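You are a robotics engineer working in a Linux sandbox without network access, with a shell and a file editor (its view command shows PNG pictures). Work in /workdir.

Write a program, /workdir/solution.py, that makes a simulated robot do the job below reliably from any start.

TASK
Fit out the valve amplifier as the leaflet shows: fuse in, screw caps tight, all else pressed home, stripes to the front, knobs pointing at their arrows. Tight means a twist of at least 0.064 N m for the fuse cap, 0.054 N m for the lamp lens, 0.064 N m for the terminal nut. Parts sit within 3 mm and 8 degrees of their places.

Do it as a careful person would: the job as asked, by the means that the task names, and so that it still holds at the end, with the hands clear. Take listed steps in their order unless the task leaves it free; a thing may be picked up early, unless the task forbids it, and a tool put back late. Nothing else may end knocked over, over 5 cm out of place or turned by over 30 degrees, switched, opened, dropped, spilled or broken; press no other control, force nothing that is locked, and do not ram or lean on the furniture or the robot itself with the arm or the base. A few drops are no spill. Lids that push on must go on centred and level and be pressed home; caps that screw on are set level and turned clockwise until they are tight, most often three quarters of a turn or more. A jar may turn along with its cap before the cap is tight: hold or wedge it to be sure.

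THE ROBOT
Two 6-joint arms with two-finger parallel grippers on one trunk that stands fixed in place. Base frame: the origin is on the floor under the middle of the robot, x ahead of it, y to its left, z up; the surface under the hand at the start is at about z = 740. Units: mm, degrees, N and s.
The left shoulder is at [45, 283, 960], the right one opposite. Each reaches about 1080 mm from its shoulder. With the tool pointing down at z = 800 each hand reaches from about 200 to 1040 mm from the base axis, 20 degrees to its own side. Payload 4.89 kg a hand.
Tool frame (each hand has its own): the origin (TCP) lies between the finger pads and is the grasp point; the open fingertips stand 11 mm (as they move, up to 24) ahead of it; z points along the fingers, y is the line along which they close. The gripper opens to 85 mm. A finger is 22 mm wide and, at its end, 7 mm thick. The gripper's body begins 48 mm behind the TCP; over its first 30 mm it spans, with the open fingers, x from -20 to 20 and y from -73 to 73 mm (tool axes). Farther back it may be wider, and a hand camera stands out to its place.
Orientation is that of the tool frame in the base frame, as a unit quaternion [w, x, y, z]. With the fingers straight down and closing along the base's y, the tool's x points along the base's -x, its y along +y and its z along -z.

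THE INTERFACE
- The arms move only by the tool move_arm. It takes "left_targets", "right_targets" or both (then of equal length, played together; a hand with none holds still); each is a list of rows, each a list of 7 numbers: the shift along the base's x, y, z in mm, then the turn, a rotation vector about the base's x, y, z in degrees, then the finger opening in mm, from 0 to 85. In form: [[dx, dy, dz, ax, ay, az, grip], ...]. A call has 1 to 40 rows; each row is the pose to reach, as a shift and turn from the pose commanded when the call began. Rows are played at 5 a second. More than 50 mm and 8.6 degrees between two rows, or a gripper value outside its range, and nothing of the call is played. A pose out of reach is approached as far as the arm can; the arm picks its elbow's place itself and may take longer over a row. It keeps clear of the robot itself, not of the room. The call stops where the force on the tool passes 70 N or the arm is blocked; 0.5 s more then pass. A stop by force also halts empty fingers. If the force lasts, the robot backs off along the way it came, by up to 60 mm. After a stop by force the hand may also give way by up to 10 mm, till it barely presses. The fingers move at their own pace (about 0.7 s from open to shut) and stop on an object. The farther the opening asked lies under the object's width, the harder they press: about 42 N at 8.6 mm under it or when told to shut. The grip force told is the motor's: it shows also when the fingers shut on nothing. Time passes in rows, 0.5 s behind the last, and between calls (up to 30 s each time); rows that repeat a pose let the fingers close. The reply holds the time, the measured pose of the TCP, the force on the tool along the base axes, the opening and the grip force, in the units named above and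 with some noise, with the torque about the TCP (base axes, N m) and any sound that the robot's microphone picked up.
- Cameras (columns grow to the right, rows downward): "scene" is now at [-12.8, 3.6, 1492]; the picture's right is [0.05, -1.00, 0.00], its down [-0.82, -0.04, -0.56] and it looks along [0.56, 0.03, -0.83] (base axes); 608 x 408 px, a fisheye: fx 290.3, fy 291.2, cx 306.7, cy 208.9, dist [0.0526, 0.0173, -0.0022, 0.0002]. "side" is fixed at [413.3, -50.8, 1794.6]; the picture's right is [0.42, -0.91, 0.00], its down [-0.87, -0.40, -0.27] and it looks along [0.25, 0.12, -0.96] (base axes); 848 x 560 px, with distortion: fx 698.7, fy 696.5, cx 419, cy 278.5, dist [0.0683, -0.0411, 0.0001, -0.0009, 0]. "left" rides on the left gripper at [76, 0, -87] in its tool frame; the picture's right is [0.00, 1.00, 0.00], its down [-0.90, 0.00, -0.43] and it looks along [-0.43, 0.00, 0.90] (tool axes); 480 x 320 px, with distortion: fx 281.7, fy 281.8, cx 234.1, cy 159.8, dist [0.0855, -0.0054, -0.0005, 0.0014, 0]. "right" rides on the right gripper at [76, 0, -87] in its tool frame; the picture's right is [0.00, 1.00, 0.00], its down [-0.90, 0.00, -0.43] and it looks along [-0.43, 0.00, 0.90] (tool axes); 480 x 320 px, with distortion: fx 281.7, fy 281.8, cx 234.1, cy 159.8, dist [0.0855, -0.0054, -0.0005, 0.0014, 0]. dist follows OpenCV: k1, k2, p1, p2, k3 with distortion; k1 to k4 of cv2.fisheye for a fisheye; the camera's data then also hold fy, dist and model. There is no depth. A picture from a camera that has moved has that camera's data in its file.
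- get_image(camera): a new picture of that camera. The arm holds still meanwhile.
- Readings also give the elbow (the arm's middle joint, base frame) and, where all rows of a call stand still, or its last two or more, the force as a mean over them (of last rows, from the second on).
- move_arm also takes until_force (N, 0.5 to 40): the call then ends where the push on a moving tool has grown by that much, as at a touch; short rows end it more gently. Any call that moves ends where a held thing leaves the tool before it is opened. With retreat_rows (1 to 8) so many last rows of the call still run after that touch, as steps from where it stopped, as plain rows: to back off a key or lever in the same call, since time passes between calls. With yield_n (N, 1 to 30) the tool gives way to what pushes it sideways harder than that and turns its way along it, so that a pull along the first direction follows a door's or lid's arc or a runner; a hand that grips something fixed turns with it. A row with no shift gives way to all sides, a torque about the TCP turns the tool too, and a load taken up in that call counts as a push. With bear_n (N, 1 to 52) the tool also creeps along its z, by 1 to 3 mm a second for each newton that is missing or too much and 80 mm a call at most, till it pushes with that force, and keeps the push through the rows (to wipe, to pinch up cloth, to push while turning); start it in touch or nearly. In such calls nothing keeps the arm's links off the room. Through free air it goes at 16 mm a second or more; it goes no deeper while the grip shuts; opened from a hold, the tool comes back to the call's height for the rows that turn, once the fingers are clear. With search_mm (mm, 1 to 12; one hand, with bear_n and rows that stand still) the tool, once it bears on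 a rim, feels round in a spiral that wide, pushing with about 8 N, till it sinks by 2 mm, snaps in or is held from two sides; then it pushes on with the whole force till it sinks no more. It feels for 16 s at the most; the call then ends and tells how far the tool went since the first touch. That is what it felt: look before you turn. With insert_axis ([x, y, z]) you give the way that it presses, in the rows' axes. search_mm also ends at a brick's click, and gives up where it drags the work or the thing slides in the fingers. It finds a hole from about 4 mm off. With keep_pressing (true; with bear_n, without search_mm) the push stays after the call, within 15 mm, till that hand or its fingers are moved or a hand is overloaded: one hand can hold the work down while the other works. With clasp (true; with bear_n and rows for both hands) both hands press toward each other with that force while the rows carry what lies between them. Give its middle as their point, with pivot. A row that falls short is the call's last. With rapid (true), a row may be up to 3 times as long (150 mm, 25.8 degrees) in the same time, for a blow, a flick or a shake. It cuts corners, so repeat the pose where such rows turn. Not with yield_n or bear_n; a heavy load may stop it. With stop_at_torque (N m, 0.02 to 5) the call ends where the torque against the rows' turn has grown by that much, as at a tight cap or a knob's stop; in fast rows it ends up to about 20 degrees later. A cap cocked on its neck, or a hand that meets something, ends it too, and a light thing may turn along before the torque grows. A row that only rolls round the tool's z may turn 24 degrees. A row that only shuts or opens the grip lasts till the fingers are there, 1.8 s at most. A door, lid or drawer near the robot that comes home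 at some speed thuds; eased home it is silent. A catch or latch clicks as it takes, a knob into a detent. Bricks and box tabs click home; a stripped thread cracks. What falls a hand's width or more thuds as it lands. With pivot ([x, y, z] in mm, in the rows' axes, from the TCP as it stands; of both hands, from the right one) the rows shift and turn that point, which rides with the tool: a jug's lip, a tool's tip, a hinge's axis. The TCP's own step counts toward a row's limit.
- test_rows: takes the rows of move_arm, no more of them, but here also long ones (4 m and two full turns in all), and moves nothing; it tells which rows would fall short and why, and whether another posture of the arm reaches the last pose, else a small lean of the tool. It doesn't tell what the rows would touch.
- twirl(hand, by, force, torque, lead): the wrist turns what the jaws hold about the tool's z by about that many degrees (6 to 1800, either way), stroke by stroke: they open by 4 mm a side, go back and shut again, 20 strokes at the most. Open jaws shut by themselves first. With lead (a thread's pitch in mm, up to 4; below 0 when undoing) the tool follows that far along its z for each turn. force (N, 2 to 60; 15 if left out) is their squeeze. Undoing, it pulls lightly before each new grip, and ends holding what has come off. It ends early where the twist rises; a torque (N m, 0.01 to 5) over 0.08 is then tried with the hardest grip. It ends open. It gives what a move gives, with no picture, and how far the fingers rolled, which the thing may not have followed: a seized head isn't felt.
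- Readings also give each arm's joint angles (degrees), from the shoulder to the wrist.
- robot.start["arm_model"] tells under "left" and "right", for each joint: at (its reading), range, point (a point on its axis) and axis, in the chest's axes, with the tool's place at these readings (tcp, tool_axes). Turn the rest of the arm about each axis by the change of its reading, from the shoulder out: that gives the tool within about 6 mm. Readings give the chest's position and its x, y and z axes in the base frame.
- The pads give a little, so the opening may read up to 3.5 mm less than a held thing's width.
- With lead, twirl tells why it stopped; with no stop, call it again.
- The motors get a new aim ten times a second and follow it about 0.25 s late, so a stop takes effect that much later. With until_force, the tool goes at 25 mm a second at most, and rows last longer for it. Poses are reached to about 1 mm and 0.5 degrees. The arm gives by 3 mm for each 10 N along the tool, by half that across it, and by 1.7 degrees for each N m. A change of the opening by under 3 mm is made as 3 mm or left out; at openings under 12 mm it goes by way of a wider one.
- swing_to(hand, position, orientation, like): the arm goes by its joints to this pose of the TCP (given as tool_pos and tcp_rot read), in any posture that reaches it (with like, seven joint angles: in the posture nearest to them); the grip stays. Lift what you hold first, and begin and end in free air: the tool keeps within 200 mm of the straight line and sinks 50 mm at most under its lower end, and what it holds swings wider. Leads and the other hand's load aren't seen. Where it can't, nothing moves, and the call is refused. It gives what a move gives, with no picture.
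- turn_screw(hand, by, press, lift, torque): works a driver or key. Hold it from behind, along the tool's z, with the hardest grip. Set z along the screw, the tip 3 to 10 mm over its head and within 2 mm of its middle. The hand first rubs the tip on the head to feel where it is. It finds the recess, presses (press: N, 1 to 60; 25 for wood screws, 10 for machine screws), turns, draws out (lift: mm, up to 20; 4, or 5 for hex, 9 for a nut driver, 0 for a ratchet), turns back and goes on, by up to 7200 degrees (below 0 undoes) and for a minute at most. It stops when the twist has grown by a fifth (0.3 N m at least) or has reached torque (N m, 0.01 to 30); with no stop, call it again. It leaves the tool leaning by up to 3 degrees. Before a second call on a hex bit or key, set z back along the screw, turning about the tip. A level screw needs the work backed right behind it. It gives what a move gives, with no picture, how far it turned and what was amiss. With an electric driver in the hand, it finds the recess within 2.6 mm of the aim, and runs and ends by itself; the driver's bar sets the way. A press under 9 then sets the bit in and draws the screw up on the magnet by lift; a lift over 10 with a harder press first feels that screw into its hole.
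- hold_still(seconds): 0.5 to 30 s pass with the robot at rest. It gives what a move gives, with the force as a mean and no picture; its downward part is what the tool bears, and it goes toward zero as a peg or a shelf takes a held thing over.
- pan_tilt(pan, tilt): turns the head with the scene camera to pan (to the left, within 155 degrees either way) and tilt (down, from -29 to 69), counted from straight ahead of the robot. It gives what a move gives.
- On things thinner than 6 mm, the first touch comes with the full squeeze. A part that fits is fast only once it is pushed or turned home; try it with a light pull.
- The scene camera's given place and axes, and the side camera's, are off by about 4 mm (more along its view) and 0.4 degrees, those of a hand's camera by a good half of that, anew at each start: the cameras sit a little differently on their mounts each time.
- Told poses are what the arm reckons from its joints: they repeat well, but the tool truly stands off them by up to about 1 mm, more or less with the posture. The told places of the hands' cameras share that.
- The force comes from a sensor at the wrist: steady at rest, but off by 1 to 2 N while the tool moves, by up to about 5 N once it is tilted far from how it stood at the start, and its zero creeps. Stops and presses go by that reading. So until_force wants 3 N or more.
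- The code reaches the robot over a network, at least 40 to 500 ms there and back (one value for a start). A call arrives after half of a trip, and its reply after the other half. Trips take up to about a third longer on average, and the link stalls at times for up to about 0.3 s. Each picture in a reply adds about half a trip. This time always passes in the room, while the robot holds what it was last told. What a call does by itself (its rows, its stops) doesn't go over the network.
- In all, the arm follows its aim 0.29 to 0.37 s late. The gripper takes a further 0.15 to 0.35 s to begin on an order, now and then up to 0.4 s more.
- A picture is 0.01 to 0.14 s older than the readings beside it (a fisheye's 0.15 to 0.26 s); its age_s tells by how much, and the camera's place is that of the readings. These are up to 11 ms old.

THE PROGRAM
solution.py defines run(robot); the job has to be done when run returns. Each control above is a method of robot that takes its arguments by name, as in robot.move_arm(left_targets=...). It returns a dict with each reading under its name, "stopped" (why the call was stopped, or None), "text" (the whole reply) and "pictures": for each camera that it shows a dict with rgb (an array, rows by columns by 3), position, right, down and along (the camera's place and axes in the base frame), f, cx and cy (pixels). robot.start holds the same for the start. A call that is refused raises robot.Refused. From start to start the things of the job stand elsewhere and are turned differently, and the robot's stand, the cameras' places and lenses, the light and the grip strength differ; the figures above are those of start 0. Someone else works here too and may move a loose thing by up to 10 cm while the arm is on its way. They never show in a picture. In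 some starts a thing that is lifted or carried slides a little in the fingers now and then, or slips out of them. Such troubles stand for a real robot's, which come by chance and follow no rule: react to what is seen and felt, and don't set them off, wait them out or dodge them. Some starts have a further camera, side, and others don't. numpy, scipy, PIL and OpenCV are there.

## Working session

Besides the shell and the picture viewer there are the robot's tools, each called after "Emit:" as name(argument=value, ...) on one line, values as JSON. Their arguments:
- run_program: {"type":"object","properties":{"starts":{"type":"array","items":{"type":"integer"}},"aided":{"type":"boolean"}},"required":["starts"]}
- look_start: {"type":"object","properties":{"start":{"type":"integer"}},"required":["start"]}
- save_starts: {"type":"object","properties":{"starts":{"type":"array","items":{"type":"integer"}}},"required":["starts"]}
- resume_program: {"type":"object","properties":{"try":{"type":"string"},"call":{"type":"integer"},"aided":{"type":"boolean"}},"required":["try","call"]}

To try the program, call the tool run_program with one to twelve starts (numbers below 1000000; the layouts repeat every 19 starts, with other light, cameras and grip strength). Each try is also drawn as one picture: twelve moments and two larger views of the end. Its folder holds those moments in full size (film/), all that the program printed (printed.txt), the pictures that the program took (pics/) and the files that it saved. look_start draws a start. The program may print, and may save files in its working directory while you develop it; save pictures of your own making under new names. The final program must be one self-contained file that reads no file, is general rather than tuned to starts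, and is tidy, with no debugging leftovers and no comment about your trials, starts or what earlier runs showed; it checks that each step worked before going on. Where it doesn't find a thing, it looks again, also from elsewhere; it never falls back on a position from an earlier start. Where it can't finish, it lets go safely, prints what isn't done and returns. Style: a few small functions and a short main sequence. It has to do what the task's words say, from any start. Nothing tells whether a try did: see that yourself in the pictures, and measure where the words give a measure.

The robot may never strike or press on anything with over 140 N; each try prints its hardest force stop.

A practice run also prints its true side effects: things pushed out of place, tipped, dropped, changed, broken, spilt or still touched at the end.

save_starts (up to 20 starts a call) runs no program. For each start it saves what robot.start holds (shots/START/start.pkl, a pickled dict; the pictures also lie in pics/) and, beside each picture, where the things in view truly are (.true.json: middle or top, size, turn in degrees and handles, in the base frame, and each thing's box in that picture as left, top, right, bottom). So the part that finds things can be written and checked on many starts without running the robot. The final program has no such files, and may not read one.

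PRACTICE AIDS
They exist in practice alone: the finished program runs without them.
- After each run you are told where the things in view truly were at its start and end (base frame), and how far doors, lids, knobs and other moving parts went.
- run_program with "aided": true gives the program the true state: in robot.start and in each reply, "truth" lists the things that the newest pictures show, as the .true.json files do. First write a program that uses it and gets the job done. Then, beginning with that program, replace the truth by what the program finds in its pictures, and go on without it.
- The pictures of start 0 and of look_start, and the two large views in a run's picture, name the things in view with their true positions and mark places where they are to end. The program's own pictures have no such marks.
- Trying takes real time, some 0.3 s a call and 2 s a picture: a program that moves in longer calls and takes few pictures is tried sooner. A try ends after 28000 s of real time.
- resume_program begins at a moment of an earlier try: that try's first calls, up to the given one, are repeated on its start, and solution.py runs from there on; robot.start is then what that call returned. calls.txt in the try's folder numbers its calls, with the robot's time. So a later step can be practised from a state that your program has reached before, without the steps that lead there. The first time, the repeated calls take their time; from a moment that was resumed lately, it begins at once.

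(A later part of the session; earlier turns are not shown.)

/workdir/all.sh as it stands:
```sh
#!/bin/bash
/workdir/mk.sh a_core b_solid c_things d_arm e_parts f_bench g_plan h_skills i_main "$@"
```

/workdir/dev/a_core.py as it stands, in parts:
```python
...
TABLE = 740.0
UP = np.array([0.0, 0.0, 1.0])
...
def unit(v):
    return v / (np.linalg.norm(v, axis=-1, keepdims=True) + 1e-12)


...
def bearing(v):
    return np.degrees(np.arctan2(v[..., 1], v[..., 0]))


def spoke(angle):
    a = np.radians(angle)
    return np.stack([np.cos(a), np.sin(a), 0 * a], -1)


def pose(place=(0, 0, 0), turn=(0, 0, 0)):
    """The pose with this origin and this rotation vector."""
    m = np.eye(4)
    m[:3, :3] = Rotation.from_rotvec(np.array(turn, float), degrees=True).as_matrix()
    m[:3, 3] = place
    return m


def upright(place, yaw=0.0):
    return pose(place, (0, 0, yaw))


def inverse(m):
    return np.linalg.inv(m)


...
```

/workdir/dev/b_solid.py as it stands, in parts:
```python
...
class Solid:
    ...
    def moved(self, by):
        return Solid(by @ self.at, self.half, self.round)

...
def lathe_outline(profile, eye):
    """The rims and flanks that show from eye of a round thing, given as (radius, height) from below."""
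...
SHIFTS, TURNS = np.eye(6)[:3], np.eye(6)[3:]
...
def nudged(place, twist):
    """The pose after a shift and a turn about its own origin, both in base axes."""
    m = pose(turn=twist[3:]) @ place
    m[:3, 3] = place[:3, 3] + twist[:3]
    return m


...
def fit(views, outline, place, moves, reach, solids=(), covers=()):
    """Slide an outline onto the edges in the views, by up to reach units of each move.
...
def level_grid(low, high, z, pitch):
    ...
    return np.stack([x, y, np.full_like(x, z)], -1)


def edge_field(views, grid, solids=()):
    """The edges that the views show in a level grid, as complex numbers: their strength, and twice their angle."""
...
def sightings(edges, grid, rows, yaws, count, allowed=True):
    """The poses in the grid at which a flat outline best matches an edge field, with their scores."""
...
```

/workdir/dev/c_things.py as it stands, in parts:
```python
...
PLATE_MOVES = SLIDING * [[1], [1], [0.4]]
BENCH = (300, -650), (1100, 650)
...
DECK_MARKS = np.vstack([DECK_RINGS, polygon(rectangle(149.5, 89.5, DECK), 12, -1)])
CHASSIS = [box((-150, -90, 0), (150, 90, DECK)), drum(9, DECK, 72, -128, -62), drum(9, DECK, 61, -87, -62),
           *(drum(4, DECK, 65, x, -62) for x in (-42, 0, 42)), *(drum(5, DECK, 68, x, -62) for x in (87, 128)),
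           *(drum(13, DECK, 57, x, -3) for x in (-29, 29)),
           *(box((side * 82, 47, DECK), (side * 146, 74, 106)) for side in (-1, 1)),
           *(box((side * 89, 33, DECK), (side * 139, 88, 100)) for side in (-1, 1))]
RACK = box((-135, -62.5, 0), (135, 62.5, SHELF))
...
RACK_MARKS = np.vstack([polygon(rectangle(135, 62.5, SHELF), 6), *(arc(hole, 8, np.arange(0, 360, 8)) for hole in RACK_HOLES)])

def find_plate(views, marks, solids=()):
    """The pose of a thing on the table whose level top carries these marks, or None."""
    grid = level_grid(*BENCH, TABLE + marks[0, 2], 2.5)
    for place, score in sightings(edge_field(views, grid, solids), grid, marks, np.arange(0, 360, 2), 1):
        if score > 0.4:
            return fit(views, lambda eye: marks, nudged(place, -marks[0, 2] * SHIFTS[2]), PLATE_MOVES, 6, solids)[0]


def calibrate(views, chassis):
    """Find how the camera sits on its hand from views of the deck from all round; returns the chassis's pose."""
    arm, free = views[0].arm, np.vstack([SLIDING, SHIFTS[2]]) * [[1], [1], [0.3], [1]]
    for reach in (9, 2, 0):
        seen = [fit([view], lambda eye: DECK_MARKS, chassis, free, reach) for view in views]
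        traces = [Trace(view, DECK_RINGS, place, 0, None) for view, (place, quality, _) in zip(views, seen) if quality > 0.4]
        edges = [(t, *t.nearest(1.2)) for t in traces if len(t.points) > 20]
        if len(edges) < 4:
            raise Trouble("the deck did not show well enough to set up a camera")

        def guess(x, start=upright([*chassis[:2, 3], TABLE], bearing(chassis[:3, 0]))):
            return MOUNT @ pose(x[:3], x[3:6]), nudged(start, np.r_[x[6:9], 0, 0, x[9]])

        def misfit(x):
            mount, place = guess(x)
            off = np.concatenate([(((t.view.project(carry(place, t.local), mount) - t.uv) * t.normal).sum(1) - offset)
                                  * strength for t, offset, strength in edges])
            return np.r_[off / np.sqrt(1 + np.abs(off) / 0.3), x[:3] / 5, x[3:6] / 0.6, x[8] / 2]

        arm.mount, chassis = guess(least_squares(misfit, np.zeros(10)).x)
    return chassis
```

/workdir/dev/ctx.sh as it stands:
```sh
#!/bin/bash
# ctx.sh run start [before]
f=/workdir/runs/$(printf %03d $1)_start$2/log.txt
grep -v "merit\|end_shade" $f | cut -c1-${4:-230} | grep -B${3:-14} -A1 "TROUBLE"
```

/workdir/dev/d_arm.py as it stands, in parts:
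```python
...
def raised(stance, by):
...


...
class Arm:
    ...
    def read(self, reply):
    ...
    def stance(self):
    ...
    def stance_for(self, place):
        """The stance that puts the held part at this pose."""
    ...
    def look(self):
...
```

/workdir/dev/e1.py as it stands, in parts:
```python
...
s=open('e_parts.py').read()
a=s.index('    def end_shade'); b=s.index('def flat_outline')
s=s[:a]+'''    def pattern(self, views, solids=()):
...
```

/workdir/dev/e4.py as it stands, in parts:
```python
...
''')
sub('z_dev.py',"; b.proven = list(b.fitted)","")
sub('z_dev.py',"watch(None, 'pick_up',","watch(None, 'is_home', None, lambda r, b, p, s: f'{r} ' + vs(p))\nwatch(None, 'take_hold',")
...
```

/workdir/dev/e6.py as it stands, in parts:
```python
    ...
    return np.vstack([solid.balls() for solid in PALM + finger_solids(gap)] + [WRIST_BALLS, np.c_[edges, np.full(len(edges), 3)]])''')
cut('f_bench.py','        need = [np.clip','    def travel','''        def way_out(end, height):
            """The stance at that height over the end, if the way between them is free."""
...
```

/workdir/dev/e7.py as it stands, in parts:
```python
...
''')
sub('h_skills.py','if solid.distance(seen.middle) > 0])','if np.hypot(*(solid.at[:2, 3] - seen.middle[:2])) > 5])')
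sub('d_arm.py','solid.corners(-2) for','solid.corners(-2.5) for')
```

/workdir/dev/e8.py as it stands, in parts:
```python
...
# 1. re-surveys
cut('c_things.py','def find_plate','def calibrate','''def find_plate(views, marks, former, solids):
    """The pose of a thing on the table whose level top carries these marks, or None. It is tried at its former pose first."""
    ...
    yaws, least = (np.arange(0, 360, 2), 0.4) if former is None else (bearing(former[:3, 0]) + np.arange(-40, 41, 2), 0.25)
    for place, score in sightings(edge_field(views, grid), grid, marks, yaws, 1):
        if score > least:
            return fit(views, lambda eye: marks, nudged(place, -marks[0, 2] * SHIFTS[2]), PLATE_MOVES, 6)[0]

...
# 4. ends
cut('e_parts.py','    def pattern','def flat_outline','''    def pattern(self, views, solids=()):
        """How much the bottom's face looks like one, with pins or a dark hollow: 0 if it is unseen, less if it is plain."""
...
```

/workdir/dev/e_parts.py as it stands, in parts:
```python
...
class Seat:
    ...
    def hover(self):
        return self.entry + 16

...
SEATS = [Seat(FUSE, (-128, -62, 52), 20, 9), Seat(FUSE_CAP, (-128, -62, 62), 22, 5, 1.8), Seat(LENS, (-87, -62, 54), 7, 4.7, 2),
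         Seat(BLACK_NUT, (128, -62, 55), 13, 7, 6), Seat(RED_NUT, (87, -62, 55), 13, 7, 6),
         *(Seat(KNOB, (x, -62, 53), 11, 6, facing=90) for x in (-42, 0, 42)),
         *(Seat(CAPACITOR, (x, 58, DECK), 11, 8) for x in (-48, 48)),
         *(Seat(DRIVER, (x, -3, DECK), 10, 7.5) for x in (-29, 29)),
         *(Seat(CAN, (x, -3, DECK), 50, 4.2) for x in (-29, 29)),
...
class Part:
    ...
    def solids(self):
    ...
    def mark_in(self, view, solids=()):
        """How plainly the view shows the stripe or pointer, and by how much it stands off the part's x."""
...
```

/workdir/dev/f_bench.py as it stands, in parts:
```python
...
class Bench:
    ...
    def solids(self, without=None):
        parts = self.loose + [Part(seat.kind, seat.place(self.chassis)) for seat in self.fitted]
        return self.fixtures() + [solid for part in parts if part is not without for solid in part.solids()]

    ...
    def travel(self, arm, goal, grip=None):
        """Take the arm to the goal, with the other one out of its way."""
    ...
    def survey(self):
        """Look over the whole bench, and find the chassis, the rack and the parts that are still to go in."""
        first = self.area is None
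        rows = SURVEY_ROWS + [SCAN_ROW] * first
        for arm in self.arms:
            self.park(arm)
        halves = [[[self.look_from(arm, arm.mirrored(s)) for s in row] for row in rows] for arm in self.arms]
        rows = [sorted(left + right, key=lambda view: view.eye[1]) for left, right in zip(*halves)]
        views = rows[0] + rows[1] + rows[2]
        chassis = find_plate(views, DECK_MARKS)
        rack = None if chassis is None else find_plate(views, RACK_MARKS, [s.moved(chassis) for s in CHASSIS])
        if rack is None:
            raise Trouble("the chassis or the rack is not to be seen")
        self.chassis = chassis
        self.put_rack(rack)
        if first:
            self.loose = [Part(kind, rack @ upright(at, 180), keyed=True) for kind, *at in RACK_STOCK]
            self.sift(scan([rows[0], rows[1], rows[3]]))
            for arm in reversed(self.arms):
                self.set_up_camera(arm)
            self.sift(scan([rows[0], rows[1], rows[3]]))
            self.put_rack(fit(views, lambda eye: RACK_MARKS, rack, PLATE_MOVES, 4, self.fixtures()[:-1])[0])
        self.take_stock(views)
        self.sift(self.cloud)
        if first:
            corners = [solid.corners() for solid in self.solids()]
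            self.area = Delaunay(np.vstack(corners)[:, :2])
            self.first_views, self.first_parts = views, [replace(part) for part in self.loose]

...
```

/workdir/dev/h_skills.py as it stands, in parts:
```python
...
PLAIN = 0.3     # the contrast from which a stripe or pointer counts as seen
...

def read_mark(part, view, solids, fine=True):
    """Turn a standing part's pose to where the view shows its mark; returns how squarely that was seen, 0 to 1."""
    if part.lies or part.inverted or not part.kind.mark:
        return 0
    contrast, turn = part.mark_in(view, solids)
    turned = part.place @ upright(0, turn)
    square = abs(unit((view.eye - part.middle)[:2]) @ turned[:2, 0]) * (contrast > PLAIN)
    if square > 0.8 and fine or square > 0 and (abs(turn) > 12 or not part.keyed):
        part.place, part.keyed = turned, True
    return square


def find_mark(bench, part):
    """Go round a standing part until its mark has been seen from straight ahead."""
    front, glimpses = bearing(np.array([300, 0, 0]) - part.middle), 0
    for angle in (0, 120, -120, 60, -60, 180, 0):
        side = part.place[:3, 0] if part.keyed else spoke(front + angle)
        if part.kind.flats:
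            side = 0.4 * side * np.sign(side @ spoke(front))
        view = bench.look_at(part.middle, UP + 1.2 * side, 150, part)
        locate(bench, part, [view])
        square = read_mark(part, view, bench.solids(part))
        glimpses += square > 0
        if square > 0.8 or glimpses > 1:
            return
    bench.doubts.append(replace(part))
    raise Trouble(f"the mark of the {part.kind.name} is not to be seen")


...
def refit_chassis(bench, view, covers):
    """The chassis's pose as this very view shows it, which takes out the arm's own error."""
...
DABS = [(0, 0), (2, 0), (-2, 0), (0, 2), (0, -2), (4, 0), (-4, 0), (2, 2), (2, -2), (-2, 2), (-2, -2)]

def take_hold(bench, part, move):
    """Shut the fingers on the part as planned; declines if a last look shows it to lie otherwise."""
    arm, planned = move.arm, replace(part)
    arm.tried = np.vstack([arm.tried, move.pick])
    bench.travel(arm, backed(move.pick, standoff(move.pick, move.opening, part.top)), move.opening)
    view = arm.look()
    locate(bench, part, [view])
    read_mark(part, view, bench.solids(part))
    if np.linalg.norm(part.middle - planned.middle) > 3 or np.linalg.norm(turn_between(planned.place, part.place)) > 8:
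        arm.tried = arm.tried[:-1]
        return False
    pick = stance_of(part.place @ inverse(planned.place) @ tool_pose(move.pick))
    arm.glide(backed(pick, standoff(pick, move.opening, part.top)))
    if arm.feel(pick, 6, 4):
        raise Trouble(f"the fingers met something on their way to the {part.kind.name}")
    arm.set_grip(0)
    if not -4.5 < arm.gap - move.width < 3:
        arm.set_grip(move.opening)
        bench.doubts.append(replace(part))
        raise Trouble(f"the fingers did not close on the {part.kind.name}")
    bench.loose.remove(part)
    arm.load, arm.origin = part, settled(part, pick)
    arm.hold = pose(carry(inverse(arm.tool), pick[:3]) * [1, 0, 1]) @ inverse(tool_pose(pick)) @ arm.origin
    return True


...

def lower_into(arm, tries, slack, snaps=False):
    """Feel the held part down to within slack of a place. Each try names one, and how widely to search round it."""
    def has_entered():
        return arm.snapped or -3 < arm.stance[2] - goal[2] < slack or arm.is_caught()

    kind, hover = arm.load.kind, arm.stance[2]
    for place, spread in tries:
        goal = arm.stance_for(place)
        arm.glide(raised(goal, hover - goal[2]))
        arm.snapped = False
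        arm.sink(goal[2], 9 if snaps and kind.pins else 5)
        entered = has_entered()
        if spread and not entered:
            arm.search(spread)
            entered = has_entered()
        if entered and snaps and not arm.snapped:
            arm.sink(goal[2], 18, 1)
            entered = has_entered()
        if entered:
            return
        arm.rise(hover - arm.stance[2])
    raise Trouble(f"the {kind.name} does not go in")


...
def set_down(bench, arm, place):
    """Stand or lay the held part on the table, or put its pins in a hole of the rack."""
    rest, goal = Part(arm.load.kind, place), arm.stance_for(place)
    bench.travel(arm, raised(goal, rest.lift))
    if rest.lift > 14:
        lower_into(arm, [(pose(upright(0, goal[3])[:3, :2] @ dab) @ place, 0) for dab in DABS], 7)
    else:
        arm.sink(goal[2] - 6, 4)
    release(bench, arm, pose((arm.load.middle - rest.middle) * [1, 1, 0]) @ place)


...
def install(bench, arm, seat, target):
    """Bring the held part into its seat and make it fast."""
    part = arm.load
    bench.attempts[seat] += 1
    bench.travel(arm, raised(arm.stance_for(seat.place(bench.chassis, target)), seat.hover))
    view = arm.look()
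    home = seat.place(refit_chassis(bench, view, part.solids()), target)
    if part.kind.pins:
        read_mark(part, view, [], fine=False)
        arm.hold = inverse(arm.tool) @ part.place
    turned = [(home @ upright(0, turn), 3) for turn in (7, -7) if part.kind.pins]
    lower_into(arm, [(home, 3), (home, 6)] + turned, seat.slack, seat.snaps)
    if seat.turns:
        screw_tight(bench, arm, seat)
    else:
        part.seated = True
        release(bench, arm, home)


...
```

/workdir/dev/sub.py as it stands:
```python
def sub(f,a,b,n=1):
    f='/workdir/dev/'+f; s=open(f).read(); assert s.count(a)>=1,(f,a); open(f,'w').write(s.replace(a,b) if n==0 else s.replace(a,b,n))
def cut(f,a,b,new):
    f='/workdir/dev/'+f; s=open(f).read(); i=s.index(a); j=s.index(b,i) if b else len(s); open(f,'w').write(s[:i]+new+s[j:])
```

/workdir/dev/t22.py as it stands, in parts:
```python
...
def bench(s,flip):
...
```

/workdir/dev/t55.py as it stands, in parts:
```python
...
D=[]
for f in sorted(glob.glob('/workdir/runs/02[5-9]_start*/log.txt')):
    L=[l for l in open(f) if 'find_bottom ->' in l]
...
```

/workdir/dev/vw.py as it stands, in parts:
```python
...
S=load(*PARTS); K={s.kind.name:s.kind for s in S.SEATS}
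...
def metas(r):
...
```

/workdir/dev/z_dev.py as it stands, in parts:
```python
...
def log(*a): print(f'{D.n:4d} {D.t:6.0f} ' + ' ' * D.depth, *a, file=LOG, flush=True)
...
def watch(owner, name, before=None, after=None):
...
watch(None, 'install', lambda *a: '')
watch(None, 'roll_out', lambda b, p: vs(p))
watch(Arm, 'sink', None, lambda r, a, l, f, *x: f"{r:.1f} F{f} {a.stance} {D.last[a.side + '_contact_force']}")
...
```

```bash
cd /workdir/dev; cat t53.py; python t53.py | cut -c1-250 | tail -60
```

```text
import re,glob,collections,numpy as np
N=collections.Counter(); first=collections.defaultdict(list)
for f in sorted(glob.glob('/workdir/runs/02[3-9]_start*/log.txt')+glob.glob('/workdir/runs/03*_start*/log.txt')):
    L=open(f).read().split('\n')
    for i,l in enumerate(L):
        m=re.search(r'HELD ([a-z ]+) \[.*?(err \[(.*?)\] dyaw (\S+) tilt (\S+))? gap',l)
        if not m: continue
        N[m[1]]+=1; o=[]
        for x in L[i+1:]:
            if re.search('press|twirl|fill ==|TROUBLE|take_hold',x): o.append('TROUBLE'*('TROUBLE' in x)); break
            if s:=re.search(r'sink -> (\S+) F(\d+)',x): o.append(f'{s[1]}/{s[2]}')
            elif 'search' in x: o.append('S'+x[x.rfind('[['):].replace(' ','')[1:-1])
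            elif 'is_caught' in x: o.append('c+' if 'True' in x else 'c-')
            elif 'snap' in x: o.append('snap')
        first[m[1]].append(float(o[0].split('/')[0]) if '/' in o[0] else float(o[1].split('/')[0]) if len(o)>1 else 0)
        if any(x[0]=='S' for x in o if x) and (m[5] is None or float(m[5])<90): print(f[14:-8],l.split()[0],m[1],m[3],'dy',m[4],'t',m[5],'|',' '.join(o)[:150])
for k in N: print(k,N[k],np.percentile(first[k],[5,25,50,75,95]).round(1))
027_start72 476 knob  0.9  1.2 -0.7 dy 1 t 0 | 10.2/5 c- S[0.5,0.8,-9.6] snap -0.3/18 
028_start58 494 red nut None dy None t None | 11.4/5 c- S[-0.1,-0.1,0.0] 
028_start58 576 knob -0.   0.7 -1.1 dy 1 t 0 | 9.3/5 c- S[-0.5,-0.3,0.2] snap -1.2/18 
028_start58 608 knob -0.5  1.   0.5 dy 1 t 0 | 8.4/5 c- S[0.2,0.7,0.1] -0.5/18 
028_start58 751 capacitor -0.4  0.2 -0.  dy 0 t 0 | 10.0/9 c- S[-1.7,-2.0,-3.5] snap 0.2/18 
028_start63 475 knob  0.3 -0.3 -1.1 dy -0 t 1 | 9.6/5 c- S[0.3,-0.4,-9.7] snap -1.2/18 
028_start67 487 knob  0.4 -0.7  0.  dy -0 t 0 | 9.1/5 c- S[-0.2,-0.3,0.2] snap -1.3/18 
028_start69 178 fuse cap  0.2  0.2 -1.2 dy -7 t 0 | 5.9/5 c- S[3.0,-0.1,-5.1] 
028_start69 263 black nut None dy None t None | 10.1/5 c- S[-0.7,-0.7,-6.7] 
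028_start69 338 red nut None dy None t None | 11.3/5 c- S[-0.6,-0.7,-6.6] 
028_start69 508 knob  2.  -7.7  4.1 dy -0 t 0 | 15.9/5 c- S[0.7,-2.9,-5.5] c+ 10.3/18 c+ 
028_start69 683 capacitor -1.4  0.7  0.4 dy 1 t 0 | 9.4/9 c- S[0.7,0.2,-5.3] 3.2/18 
028_start69 733 driver valve -0.3  0.3  2.9 dy 0 t 0 | 11.9/9 c- S[1.9,-0.4,-3.3] snap 1.8/18 
028_start71 482 knob -0.1 -0.6 -0.1 dy 0 t 1 | 9.1/5 c- S[0.2,-0.4,-9.7] snap -1.4/18 
028_start73 321 black nut None dy None t None | 12.1/5 c- S[-0.8,0.4,-6.6] 
028_start73 395 red nut None dy None t None | 13.1/5 c- S[-0.8,0.2,-6.5] 
028_start76 216 lamp lens -0.  -0.5  0.2 dy 91 t 0 | 5.5/5 c- S[-0.4,-0.5,-0.1] 
028_start76 332 red nut None dy None t None | 10.7/5 c- S[0.0,-0.2,0.0] 
028_start76 412 knob  0.5  0.2 -0.1 dy 1 t 0 | 9.2/5 c- S[0.1,-0.5,-9.6] snap -1.1/18 
028_start76 445 knob  1.   0.1 -0.2 dy 1 t 1 | 9.1/5 c- S[0.8,-0.4,0.1] snap -1.5/18 
028_start76 706 screening can -0.4 -0.8 -0.1 dy 88 t 0 | 6.5/5 c- S[-0.2,-2.4,0.1] snap -0.1/18 
028_start91 364 red nut None dy None t None | 12.0/5 c- S[0.2,0.3,0.0] 
028_start91 469 knob -0.2 -0.1 -0.8 dy 1 t 0 | 8.6/5 c- S[0.5,0.4,-9.4] snap -2.0/18 
028_start91 497 knob -0.7 -0.7  1.  dy -2 t 0 | 12.5/5 c- S[-0.8,-0.9,-10.2] snap 1.0/18 
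028_start91 532 knob  0.1  0.3 -0.  dy -0 t 0 | 9.7/5 c- S[-0.7,-0.2,0.2] snap -0.5/18 
028_start91 773 screening can -0.1  0.  -0.4 dy 89 t 0 | 6.1/5 c- S[-0.5,-1.7,0.2] snap -0.2/18 
028_start94 260 black nut None dy None t None | 10.6/5 c- S[-0.4,-0.3,-0.1] 
029_start110 441 knob -0.7 -0.  -0.6 dy 2 t 0 | 9.2/5 c- S[-0.4,0.2,-9.5] snap -1.6/18 
029_start113 247 black nut 295.  223.7  83.2 dy 149 t 0 | 11.7/5 c- S[-0.6,-0.2,0.0] 
029_start113 323 red nut -0.6 -0.7  0.  dy -158 t 1 | 11.8/5 c- S[-1.1,-0.4,-6.8] 
029_start113 697 screening can -1.1 -1.  -0.1 dy 97 t 1 | 5.8/5 c- S[1.2,-0.2,-0.4] snap -0.8/18 
029_start113 753 screening can -0.5  0.2 -0.2 dy 91 t 0 | 6.0/5 c- S[-1.8,-0.5,0.2] snap 0.7/18 
029_start77 509 knob -0.2 -0.1 -1.3 dy -0 t 0 | 10.1/5 c- S[-0.6,-0.2,0.2] snap -0.8/18 
029_start79 267 black nut None dy None t None | 11.6/5 c- S[-0.2,1.2,-6.9] 
029_start79 808 output valve  0.6 -0.5  0.1 dy 5 t 0 | 12.6/9 c- S[1.2,-1.3,-0.5] c+ 11.7/18 c- 13.2/9 c- S[4.6,-4.7,-3.4] c- 10.6/9 c- S[1.6,-3.3,-2.8] 7.2/18 
029_start79 919 output valve  1.8 -2.4  4.7 dy -0 t 0 | 21.0/9 c- S[2.2,-2.5,-1.9] c+ 19.1/18 c- 20.4/9 c- S[4.4,0.9,-2.4] c+ 16.2/18 c- 17.9/9 c- S[4.9,-0.9,-3.1] c+ 12.9/18 c- 14.2/9 c- S[0.8,-3.2,-0.8] c
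029_start80 269 black nut None dy None t None | 11.3/5 c- S[0.6,0.2,-0.5] 
029_start80 418 knob  0.2  0.4 -0.9 dy -1 t 0 | 8.8/5 c- S[0.1,0.1,-8.9] snap -2.0/18 
029_start80 609 driver valve  0.5 -0.3 -0.3 dy -0 t 0 | 9.8/9 c- S[-2.2,-0.3,-3.1] snap -0.2/18 
029_start81 305 black nut None dy None t None | 10.2/5 c- S[-0.2,1.1,-7.0] 
029_start81 719 screening can -1.2  0.2 -0.2 dy 90 t 0 | 4.4/5 c- S[-1.6,-2.8,-0.2] snap -3.3/18 
029_start83 691 driver valve  0.1 -0.5  0.2 dy -0 t 1 | 9.9/9 c- S[1.0,-1.1,-3.2] snap 0.8/18 
029_start84 458 knob  0.4 -0.5 -0.6 dy -0 t 1 | 9.2/5 c- S[0.1,-0.3,-9.5] snap -1.7/18 
029_start85 463 knob -11.8   4.7   6.1 dy 12 t 3 | 17.6/5 c- S[5.1,-4.1,-9.1] c- 13.7/5 c- S[2.8,-2.8,-7.4] c+ 1.2/18 
029_start87 255 black nut None dy None t None | 11.2/5 c- S[-0.6,-0.3,-0.3] 
029_start87 404 knob  0.3  0.  -0.9 dy -0 t 0 | 9.5/5 c- S[-0.6,0.1,0.2] snap -1.2/18 
029_start87 439 knob  0.2 -0.6 -0.3 dy -0 t 1 | 8.0/5 c- S[0.4,0.4,-9.4] snap -1.9/18 
029_start89 329 red nut None dy None t None | 12.1/5 c- S[-0.3,-0.8,-6.3] 
029_start93 421 knob -0.5 -1.  -1.  dy -2 t 0 | 10.4/5 c- S[0.2,-0.9,-9.9] snap -1.2/18 
capacitor 85 [4.3 5.  5.4 6.1 9.7]
driver valve 80 [4.5 5.3 5.7 6.1 9.8]
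screening can 78 [0.1 1.1 1.4 3.8 7. ]
rectifier 38 [ 5.8  6.3  6.8  7.4 12.1]
output valve 70 [ 5.5  6.2  6.8  8.  15.3]
fuse 44 [-1.5 -0.8 -0.4  0.2  0.6]
fuse cap 46 [ 2.   2.5  2.8  3.5 17.8]
lamp lens 43 [2.2 2.7 2.9 3.4 6.2]
black nut 43 [ 3.6  4.6  5.5  7.  12.1]
red nut 42 [ 4.   4.7  5.5  6.2 12.1]
knob 125 [-0.7  0.5  1.7  9.4 11.1]
```

```bash
cd /workdir/dev; cat >> e8.py <<'E'
cut('f_bench.py','        chassis = find_plate(views, DECK_MARKS)','        if rack is None:','''        chassis = find_plate(views, DECK_MARKS, self.chassis, [] if first else self.solids()[1:])
        rack = None if chassis is None else find_plate(views, RACK_MARKS, self.rack, [s.moved(chassis) for s in CHASSIS])
''')
sub('c_things.py','sightings(edge_field(views, grid), grid','sightings(edge_field(views, grid, solids * (former is None)), grid')
sub('c_things.py','PLATE_MOVES, 6)[0]','PLATE_MOVES, 6, solids * (former is None))[0]')
# 2, 3. in the hand
sub('e_parts.py','self.entry + 16','self.entry + 20')
cut('h_skills.py','def read_mark','def find_mark','''def read_mark(part, view, solids, held=False):
    """Turn a standing part's pose to where the view shows its mark; returns how squarely that was seen, 0 to 1."""
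    if part.lies or part.inverted or not part.kind.mark:
        return 0
    contrast, turn = part.mark_in(view, solids)
    turned = part.place @ upright(0, turn)
    square = abs(unit((view.eye - part.middle)[:2]) @ turned[:2, 0]) * (contrast > PLAIN)
    doubt = 3.5 if held and square > 0.6 else 0 if square > 0.8 else 12
    if square > 0 and (abs(turn) > doubt or not part.keyed):
        part.place, part.keyed = turned, True
    return square


def has_slid(arm, view):
    """Whether the view shows a short held part to have slid in the fingers; if so, its pose is corrected."""
    part = arm.load
    moves = np.c_[[spoke(arm.stance[3]), UP, 0.15 * arm.tool[:3, 1]], np.zeros((3, 3))]
    place, quality, _ = fit([view], lambda eye: lathe_outline(part.kind.profile, eye), pose(-4 * UP) @ part.place, moves, 12)
    slide, ray = (place - part.place)[:3, 3], unit(part.middle - view.eye)
    if part.kind.height > 30 or quality < 0.4 or np.linalg.norm(slide - 0.7 * (slide @ ray) * ray) < 2.8:
        return False
    part.place, part.keyed = place, False
    return True


''')
cut('h_skills.py','DABS = ','def take_hold','''# Tries at getting a part in: a shift ahead and aside, a turn, and how widely to search round there.
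HOLE_DABS = [(x, y, 0, 0) for x, y in sorted(product((0, 2, -2, 4, -4), (0, 2, -2)), key=np.linalg.norm)]
SEARCHES = [(0, 0, 0, 3), (0, 0, 0, 6)]
PIN_SEARCHES = SEARCHES + [(0, 0, 7, 3), (0, 0, -7, 3)]
TALL_DABS = [(0, 0, 0, 0), (0, 0, 5, 0), (0, 0, -5, 0), *HOLE_DABS[1:5], (0, 0, 10, 0), (0, 0, -10, 0), *HOLE_DABS[5:11], (0, 0, 0, 3)]


''')
sub('h_skills.py','''def lower_into(arm, tries, slack, snaps=False):
    """Feel the held part down to within slack of a place. Each try names one, and how widely to search round it."""''','''def lower_into(arm, place, tries, slack, snaps=False):
    """Feel the held part down to within slack of the place."""''')
sub('h_skills.py','''    for place, spread in tries:
        goal = arm.stance_for(place)
''','''    for ahead, aside, turn, spread in tries:
        shift = upright(0, arm.stance[3])[:3, :2] @ (ahead, aside)
        goal = arm.stance_for(pose(shift) @ place @ upright(0, turn))
''')
sub('h_skills.py','lower_into(arm, [(pose(upright(0, goal[3])[:3, :2] @ dab) @ place, 0) for dab in DABS], 7)','lower_into(arm, place, HOLE_DABS, 7)')
cut('h_skills.py','    part = arm.load\n    bench.attempts','    if seat.turns:\n        screw_tight','''    part = arm.load
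    bench.travel(arm, raised(arm.stance_for(seat.place(bench.chassis, target)), seat.hover))
    view = arm.look()
    if part.kind.pins:
        read_mark(part, view, [], held=True)
    slid = has_slid(arm, view)
    arm.hold = inverse(arm.tool) @ part.place
    if slid:
        return set_down(bench, arm, arm.origin)
    home = seat.place(refit_chassis(bench, view, part.solids()), target)
    bench.attempts[seat] += 1
    tries = TALL_DABS if part.kind.height > 70 else PIN_SEARCHES if part.kind.pins else SEARCHES
    lower_into(arm, home, tries, seat.slack, seat.snaps)
''')
sub('z_dev.py',"watch(None, 'roll_out'","watch(None, 'has_slid', None, lambda r, a, v: ('SLID ' + vs(a.load)) if r else None)\nwatch(None, 'roll_out'")
E
python e8.py; cat > t59.py <<'E'
from st import *
import sys
def tr(views,marks,former,solids):
    pl,q,n=S.fit(views,lambda e:marks,former,S.PLATE_MOVES,4,covers=solids)
    return f'q{q:.2f} n{n} {(pl-former)[:2,3].round(1)}'
for f in sorted(glob.glob('/workdir/runs/02[5-9]_start*/log.txt')):
    L=open(f).read().split('\n'); ns=[int(l.split()[0]) for l in L if l.endswith('survey ')][1:]
    if not ns: continue
    M=metas(f[:-8])
    for n in ns[:2]:
        ms=[M[k] for k in M if k>n][:22]
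        if len(ms)<22: continue
        vs=[view(m) for m in ms]; m=ms[0]
        parts=[S.Part(K[k],p) for k,p in m['loose']]+[S.Part(S.SEATS[i].kind,S.SEATS[i].place(m['chassis'])) for i in m['fitted']]
        ch=[s.moved(m['chassis']) for s in S.CHASSIS]; sol=ch[1:]+[S.RACK.moved(m['rack'])]+[s for p in parts for s in p.solids()]
        grid=S.level_grid(*S.BENCH,S.TABLE+50,2.5); yaws=S.bearing(m['chassis'][:3,0])+np.arange(-40,41,2)
        sg=S.sightings(S.edge_field(vs,grid),grid,S.DECK_MARKS,yaws,2)
        print(f[14:-8],n,len(m['fitted']),tr(vs,S.DECK_MARKS,m['chassis'],sol),'|',tr(vs,S.DECK_MARKS,S.nudged(m['chassis'],np.array([9.,7,0,0,0,2])),sol),'| rack',tr(vs,S.RACK_MARKS,m['rack'],ch),tr(vs,S.RACK_MARKS,S.nudged(m['rack'],np.array([9.,7,0,0,0,2])),ch),[((p-m['chassis'])[:2,3].round(),round(s,2)) for p,s in sg])
E
python t59.py
```

```text
025_start38 465 9 q0.64 n2157 [0.3 0.1] | q0.15 n2264 [-3.5 -0.5] | rack q0.74 n1808 [0.2 0. ] q0.34 n1812 [-5.1 -6. ] [(array([1., 1.]), np.float32(0.64)), (array([103., 486.]), np.float32(0.21))]
025_start38 545 10 q0.75 n1789 [-0.1  0.1] | q0.15 n1949 [ 2.6 -2.6] | rack q0.74 n1801 [-0.  0.] q0.22 n1779 [3.4 3.7] [(array([1., 1.]), np.float32(0.65)), (array([103., 486.]), np.float32(0.21))]
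025_start39 458 9 q0.69 n2224 [-0.4  0. ] | q0.12 n2325 [0.3 2. ] | rack q0.57 n1658 [-0.   0.1] q0.18 n1633 [2.8 4. ] [(array([0., 1.]), np.float32(0.71)), (array([  30., -569.]), np.float32(0.17))]
025_start40 588 13 q0.74 n1824 [-0.2 -0.4] | q0.15 n2002 [0.6 0.5] | rack q0.69 n2376 [-0.1  0. ] q0.36 n2384 [-6.3 -5.1] [(array([-0., -1.]), np.float32(0.68)), (array([ -0., 177.]), np.float32(0.24))]
025_start40 651 13 q0.73 n1805 [ 0.1 -0.1] | q0.15 n2011 [0.5 0.7] | rack q0.69 n2365 [-0.  0.] q0.22 n2358 [3.1 4. ] [(array([-0., -0.]), np.float32(0.67)), (array([ -0., 177.]), np.float32(0.24))]
025_start41 459 8 q0.55 n2775 [-0.1 -0.1] | q0.24 n2781 [-4.1 -6.7] | rack q0.61 n1258 [-1.3  1. ] q0.34 n1403 [ 4.7 -5.8] [(array([-0., -0.]), np.float32(0.64)), (array([ 17., 552.]), np.float32(0.18))]
025_start41 586 9 q0.65 n2367 [ 0.1 -0.1] | q0.27 n2403 [-4.5 -6.8] | rack q0.58 n1251 [-0.1  0. ] q0.19 n1351 [3.1 3. ] [(array([-0., -0.]), np.float32(0.73)), (array([ 17., 550.]), np.float32(0.18))]
025_start53 238 1 q0.74 n2443 [-0.2 -0.1] | q0.14 n2471 [-1. -0.] | rack q0.64 n2038 [ 0.1 -0. ] q0.20 n2013 [2.6 4. ] [(array([-0., -1.]), np.float32(0.79)), (array([107., 591.]), np.float32(0.19))]
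025_start53 331 1 q0.72 n2422 [0.1 0.1] | q0.14 n2457 [-0.6  0.2] | rack q0.65 n2033 [0.  0.2] q0.21 n2008 [2.  4.6] [(array([-0., -1.]), np.float32(0.78)), (array([ 42., 584.]), np.float32(0.19))]
025_start56 436 9 q0.75 n1877 [-0.2  0.1] | q0.22 n1988 [ 2.9 -5.2] | rack q0.72 n1913 [-0.2 -0.2] q0.41 n1898 [-3.9 -7.1] [(array([ 0., -1.]), np.float32(0.72)), (array([  3., 374.]), np.float32(0.2))]
025_start56 740 14 q0.76 n1459 [ 0. -0.] | q0.22 n1655 [ 2.6 -5.3] | rack q0.73 n1906 [ 0.1 -0.1] q0.42 n1893 [-4.6 -7. ] [(array([ 1., -1.]), np.float32(0.62)), (array([  3., 372.]), np.float32(0.2))]
027_start43 166 1 q0.71 n2857 [0.3 0.1] | q0.30 n2829 [-5.1 -6.9] | rack q0.69 n1563 [-0.  -0.1] q0.24 n1535 [1.4 4. ] [(array([ 0., -0.]), np.float32(0.8)), (array([ -7., 175.]), np.float32(0.23))]
027_start51 213 2 q0.70 n2387 [-0.3  0.2] | q0.13 n2328 [0.9 0.7] | rack q0.64 n1803 [0.1 0. ] q0.36 n1754 [ 5.8 -6.9] [(array([0., 0.]), np.float32(0.8)), (array([  5., 175.]), np.float32(0.24))]
027_start57 164 1 q0.77 n2694 [ 0.2 -0.1] | q0.15 n2664 [-1.2 -0.5] | rack q0.74 n1821 [-0.  0.] q0.20 n1801 [3.2 3.9] [(array([ 1., -1.]), np.float32(0.77)), (array([106., 487.]), np.float32(0.2))]
027_start57 556 8 q0.78 n2681 [-0.1  0. ] | q0.16 n2674 [-1.2 -1. ] | rack q0.73 n1816 [-0.  -0.1] q0.20 n1783 [3.5 3.5] [(array([ 1., -1.]), np.float32(0.77)), (array([106., 487.]), np.float32(0.21))]
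027_start72 522 7 q0.73 n2336 [0.4 0.4] | q0.72 n2340 [-8.5 -6.5] | rack q0.64 n1945 [-0.   0.1] q0.20 n1980 [2.1 4.1] [(array([-1., -1.]), np.float32(0.79)), (array([107., 592.]), np.float32(0.2))]
027_start72 593 7 q0.76 n2331 [-0.   0.1] | q0.15 n2369 [-0.7  0.2] | rack q0.67 n1945 [0. 0.] q0.21 n1981 [1.4 4.6] [(array([-1.,  1.]), np.float32(0.78)), (array([  -6., -116.]), np.float32(0.25))]
027_start75 276 3 q0.78 n2288 [ 0. -0.] | q0.22 n2316 [ 3.4 -5.4] | rack q0.65 n1820 [-0.  0.] q0.45 n1813 [-4.7 -6.8] [(array([ 1., -1.]), np.float32(0.78)), (array([  6., 374.]), np.float32(0.21))]
027_start75 337 3 q0.79 n2288 [0.  0.1] | q0.22 n2305 [ 3.4 -5.3] | rack q0.65 n1919 [-0.1  0.1] q0.46 n1902 [-5.3 -6.8] [(array([ 1., -1.]), np.float32(0.78)), (array([  6., 377.]), np.float32(0.2))]
028_start58 173 1 q0.71 n2706 [-0.4  0.5] | q0.13 n2686 [0.8 3.2] | rack q0.65 n1626 [ 0.  -0.2] q0.24 n1619 [1.1 5. ] [(array([0., 1.]), np.float32(0.79)), (array([  3., 176.]), np.float32(0.24))]
028_start58 232 1 q0.68 n2671 [ 0.2 -0.2] | q0.13 n2669 [0.7 3.9] | rack q0.59 n1630 [-0.  0.] q0.33 n1671 [ 5.6 -6.3] [(array([1., 0.]), np.float32(0.8)), (array([  3., 175.]), np.float32(0.23))]
028_start60 559 9 q0.79 n2312 [-0.3 -0.1] | q0.13 n2392 [1.1 1.1] | rack q0.72 n1353 [-0.1 -0.4] q0.22 n1444 [2.5 4.2] [(array([0., 0.]), np.float32(0.73)), (array([ 23., 480.]), np.float32(0.21))]
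028_start60 626 9 q0.81 n2330 [0.  0.1] | q0.14 n2396 [1.9 1.9] | rack q0.74 n1338 [-0.1  0. ] q0.22 n1420 [1.9 4.7] [(array([0., 0.]), np.float32(0.74)), (array([ 18., 550.]), np.float32(0.22))]
028_start65 409 6 q0.70 n2567 [0.2 0.2] | q0.19 n2577 [ 2.8 -2.2] | rack q0.69 n1973 [0.3 0.1] q0.24 n1993 [-1.3 -5.5] [(array([-0., -0.]), np.float32(0.8)), (array([ 322., -350.]), np.float32(0.21))]
028_start65 464 6 q0.69 n2588 [-0.1 -0.1] | q0.19 n2602 [ 2.7 -2.5] | rack q0.70 n1963 [-0.1 -0.2] q0.31 n2006 [ 6.8 -6.2] [(array([-0., -0.]), np.float32(0.8)), (array([ 322., -353.]), np.float32(0.21))]
028_start67 233 2 q0.71 n2700 [ 1.1 -0.8] | q0.13 n2687 [2.1 2.7] | rack q0.54 n1911 [ 0.1 -0.1] q0.21 n1927 [2.4 4.3] [(array([ 1., -0.]), np.float32(0.78)), (array([  4., 177.]), np.float32(0.23))]
028_start69 407 5 q0.53 n2700 [ 0.5 -1. ] | q0.14 n2635 [1.7 2.6] | rack q0.54 n1630 [-0. -0.] q0.24 n1645 [-3.4 -4.9] [(array([ 1., -0.]), np.float32(0.78)), (array([329.,  25.]), np.float32(0.17))]
028_start73 174 1 q0.70 n2350 [ 0.1 -0. ] | q0.70 n2351 [-8.9 -7. ] | rack q0.68 n1724 [0.1 0. ] q0.36 n1674 [ 6.5 -6.8] [(array([ 1., -1.]), np.float32(0.8)), (array([203., -83.]), np.float32(0.2))]
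028_start94 655 12 q0.66 n1527 [-0.3  0.2] | q0.19 n1709 [ 2.2 -5.1] | rack q0.74 n1892 [0.1 0. ] q0.74 n1892 [-8.9 -7. ] [(array([ 1., -0.]), np.float32(0.63)), (array([  4., 375.]), np.float32(0.21))]
028_start94 725 12 q0.70 n1515 [-0.1 -0.1] | q0.20 n1698 [ 2.5 -5.3] | rack q0.74 n1889 [-0.  0.] q0.74 n1889 [-9.1 -7. ] [(array([ 1., -1.]), np.float32(0.64)), (array([  4., 374.]), np.float32(0.21))]
029_start113 609 12 q0.73 n1548 [-0.2 -0. ] | q0.25 n1757 [ 2.1 -5.3] | rack q0.76 n1928 [ 0.1 -0.1] q0.47 n1929 [-5.9 -6.6] [(array([ 1., -0.]), np.float32(0.63)), (array([  3., 375.]), np.float32(0.21))]
029_start77 825 13 q0.52 n1814 [-1.4  0.1] | q0.15 n1997 [-0.4  0.1] | rack q0.50 n1628 [-0.   0.2] q0.26 n1677 [ 6.6 -4.6] [(array([-0.,  1.]), np.float32(0.63)), (array([  2., 176.]), np.float32(0.22))]
029_start77 922 13 q0.54 n1802 [0. 0.] | q0.14 n2007 [0.7 0.8] | rack q0.48 n1632 [0.1 0.2] q0.26 n1643 [-3.  -4.9] [(array([1., 1.]), np.float32(0.63)), (array([  3., 176.]), np.float32(0.22))]
029_start79 847 16 q0.43 n1006 [-0.8 -0.2] | q0.15 n1240 [0.9 0.3] | rack q0.64 n1280 [-0.1 -0.2] q0.18 n1368 [2.  4.1] [(array([-0.,  1.]), np.float32(0.43)), (array([ 22., 553.]), np.float32(0.21))]
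029_start79 986 16 q0.32 n695 [ 0.1 -0.4] | q0.19 n875 [ 1.6 -6.7] | rack q0.64 n1305 [0.1 0.2] q0.18 n1377 [2.9 3.9] [(array([0., 1.]), np.float32(0.43)), (array([118., 488.]), np.float32(0.19))]
029_start81 236 3 q0.65 n2613 [-0.2 -0. ] | q0.13 n2494 [0.7 2.1] | rack q0.68 n1483 [ 0.1 -0. ] q0.25 n1480 [1.4 3.8] [(array([0., 2.]), np.float32(0.78)), (array([ -7., 174.]), np.float32(0.22))]
029_start81 751 13 q0.63 n1739 [0.  0.1] | q0.15 n1886 [0.3 0.7] | rack q0.69 n1482 [-0.1  0.1] q0.38 n1481 [ 4.  -6.9] [(array([0., 2.]), np.float32(0.64)), (array([ 30., 469.]), np.float32(0.2))]
029_start83 390 5 q0.75 n2871 [-0.4 -0.2] | q0.16 n2753 [-2.4  0.1] | rack q0.75 n1553 [-0.2 -0. ] q0.33 n1614 [-3.  -6.7] [(array([0., 1.]), np.float32(0.79)), (array([ 28., 468.]), np.float32(0.2))]
029_start85 161 1 q0.75 n2061 [-0.3 -0. ] | q0.21 n2134 [ 2.2 -2.2] | rack q0.68 n1762 [-0.1  0.1] q0.20 n1719 [1.5 5. ] [(array([0., 1.]), np.float32(0.77)), (array([-17., 263.]), np.float32(0.16))]
029_start85 502 5 q0.76 n2037 [ 0.  -0.1] | q0.21 n2109 [ 2.5 -2.3] | rack q0.68 n1746 [0.1 0. ] q0.19 n1723 [2.6 4.1] [(array([1., 1.]), np.float32(0.77)), (array([-17., 263.]), np.float32(0.17))]
029_start87 676 12 q0.64 n1777 [-0.4 -0.7] | q0.12 n1872 [-0.1  1. ] | rack q0.69 n2021 [0.1 0. ] q0.25 n2016 [-4.3 -5.1] [(array([-1., -1.]), np.float32(0.64)), (array([-116.,    7.]), np.float32(0.28))]
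```

```bash
cd /workdir/dev; cat > e9.py <<'E'
from sub import sub,cut
cut('c_things.py','def find_plate','def calibrate','''def find_plate(views, marks, former, solids=()):
    """The pose of a thing on the table whose level top carries these marks, or None. It turns little from a former pose."""
    grid = level_grid(*BENCH, TABLE + marks[0, 2], 2.5)
    yaws, least = (np.arange(0, 360, 2), 0.4) if former is None else (bearing(former[:3, 0]) + np.arange(-40, 41, 2), 0.3)
    for place, score in sightings(edge_field(views, grid, solids), grid, marks, yaws, 1):
        if score > least:
            return fit(views, lambda eye: marks, nudged(place, -marks[0, 2] * SHIFTS[2]), PLATE_MOVES, 6, solids)[0]


''')
sub('f_bench.py','self.chassis, [] if first else self.solids()[1:])','self.chassis)')
E
python e9.py; cd ..; ./all.sh z_dev; python -c "import solution" ; rm -f log.txt views.pkl; ./ctx.sh 29 81 16 200 2>/dev/null || dev/ctx.sh 29 81 16 200
```

```text
 206    406    sink -> 3.1 F5 [628.5 179.7 824.1 -60.1  -0.1] [0.0, -0.7, 0.3]
 207    414    twirl [0.9, -0.8, -0.1] 90.0 2  [626.6, 180.4, 823.7] -140.1
 209    425    twirl [0.6, -0.6, -0.3] 90.0 2  [627.8, 180.7, 823.6] -139.9
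 211    437    twirl [0.1, -0.4, -0.3] 90.0 2  [627.6, 181.1, 823.3] -139.8
 213    449    twirl [0.2, -1.0, 0.2] 90.0 2  [627.8, 181.1, 823.2] -139.8
 215    460    twirl [0.5, -0.7, 0.0] 90.0 2  [627.7, 181.0, 822.6] -140.1
 217    472    twirl [0.7, -0.8, -0.7] 90.0 2  [627.7, 181.0, 822.4] -140.4
 219    484    twirl [0.2, -0.7, -0.5] 90.0 2  [627.7, 181.1, 822.3] -140.1
 221    503    twirl [-0.1, -0.8, -0.5] 61.0 3 the twist at the wrist rose to the torque asked for [627.9, 181.0, 821.4] -138.4
 223    518    twirl [0.5, -0.5, -0.8] 1.0 2 the twist at the wrist rose to the torque asked for [627.8, 180.9, 821.6] -57.5
 225    521   press 
 228    527    sink -> 1.0 F4 [629.  180.7 836.2 -60.3  -0.2] [0.4, -0.9, 0.2]
 229    528   is_home -> True lamp lens [628.2 180.6 802.6] S180 q0.47 | err [  0.2  -0.4 -23.4] dyaw -157 tilt 0
 229    528  fill =========== 3 black nut real 383 cpu 31
 229    528   take_hold left [ 511.7 -213.2  768.2  240.     0. ] w15 o29 c10.6 to [627.3 -34.4 794.8]
 235    538    refit -> black nut [ 511.1 -217.2  748. ] S0 q0.18 n61
 235    538  TROUBLE the black nut is not where it was seen ['run', 'fill_all', 'fill', 'advance', 'take_hold', 'locate']
 235    538  last reply: taken
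--
 721   1872    sink -> 4.4 F5 [687.5 124.8 849.6  29.9   0.4] [-0.3, 0.3, 0.3]
 724   1876    is_caught -> False 0.8 [ 0.  -0.4  1.2] [-0.3  0.3  0.8]
 725   1883    search r [686.1, 122.3, 845.2] [-2.1, 0.8, 3.5]  it sank and bears again, or is held from two sides [[-1.6, -2.8, -0.2]]
 726   1887    heard snap
 726   1887    sink -> -3.3 F18 [686.5 123.8 841.9  29.5   1.5] [-3.7, 3.2, 18.9]
 728   1891   press 
 731   1898    sink -> 0.1 F25 [686.2 122.  872.   30.1   0.1] [-1.1, 0.3, 2.8]
 732   1899   is_home -> True screening can [686.8 124.  819.7] S30 q0.35 | err [ -1.2   2.  -65.3] dyaw 90 tilt 0
 732   1899  fill =========== 13 screening can real 1294 cpu 99
 732   1899   find_bottom 
 742   1918    refit -> screening can [ 761.  -127.5  755. ] L87 q0.35 | err [0.  2.5 0. ] yaw 87 tilt 90 n146
 742   1918    pattern -> 0.109
 742   1918    pattern -> 0.2
 742   1918   find_bottom -> screening can [ 761.  -127.5  755. ] L-93 q0.36 | err [0.  2.5 0. ] yaw 87 tilt 90
 742   1918   take_hold right [ 759.7 -153.8  766.9   87.1   45. ] w30 o44 c12.8 to [ 615. -155.  740.]
 748   1936    refit -> screening can [ 761.  -126.6  755. ] L-92 q0.46 | err [0.  3.4 0. ] yaw 87 tilt 90 n54
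 750   1942  TROUBLE the fingers met something on their way to the screening can ['run', 'fill_all', 'fill', 'advance', 'take_hold']
 750   1942  last reply: t: 1941.5 left_tool_pos: [280.4, 640.5, 1080.6] left_tcp_rot: [0.0, -0.174, 0.985, 0.002] left_contact_force: [0.6, -0.3, -0.3] left_moment: [0.08, 0.08, 0.02] left_finger_gap
```

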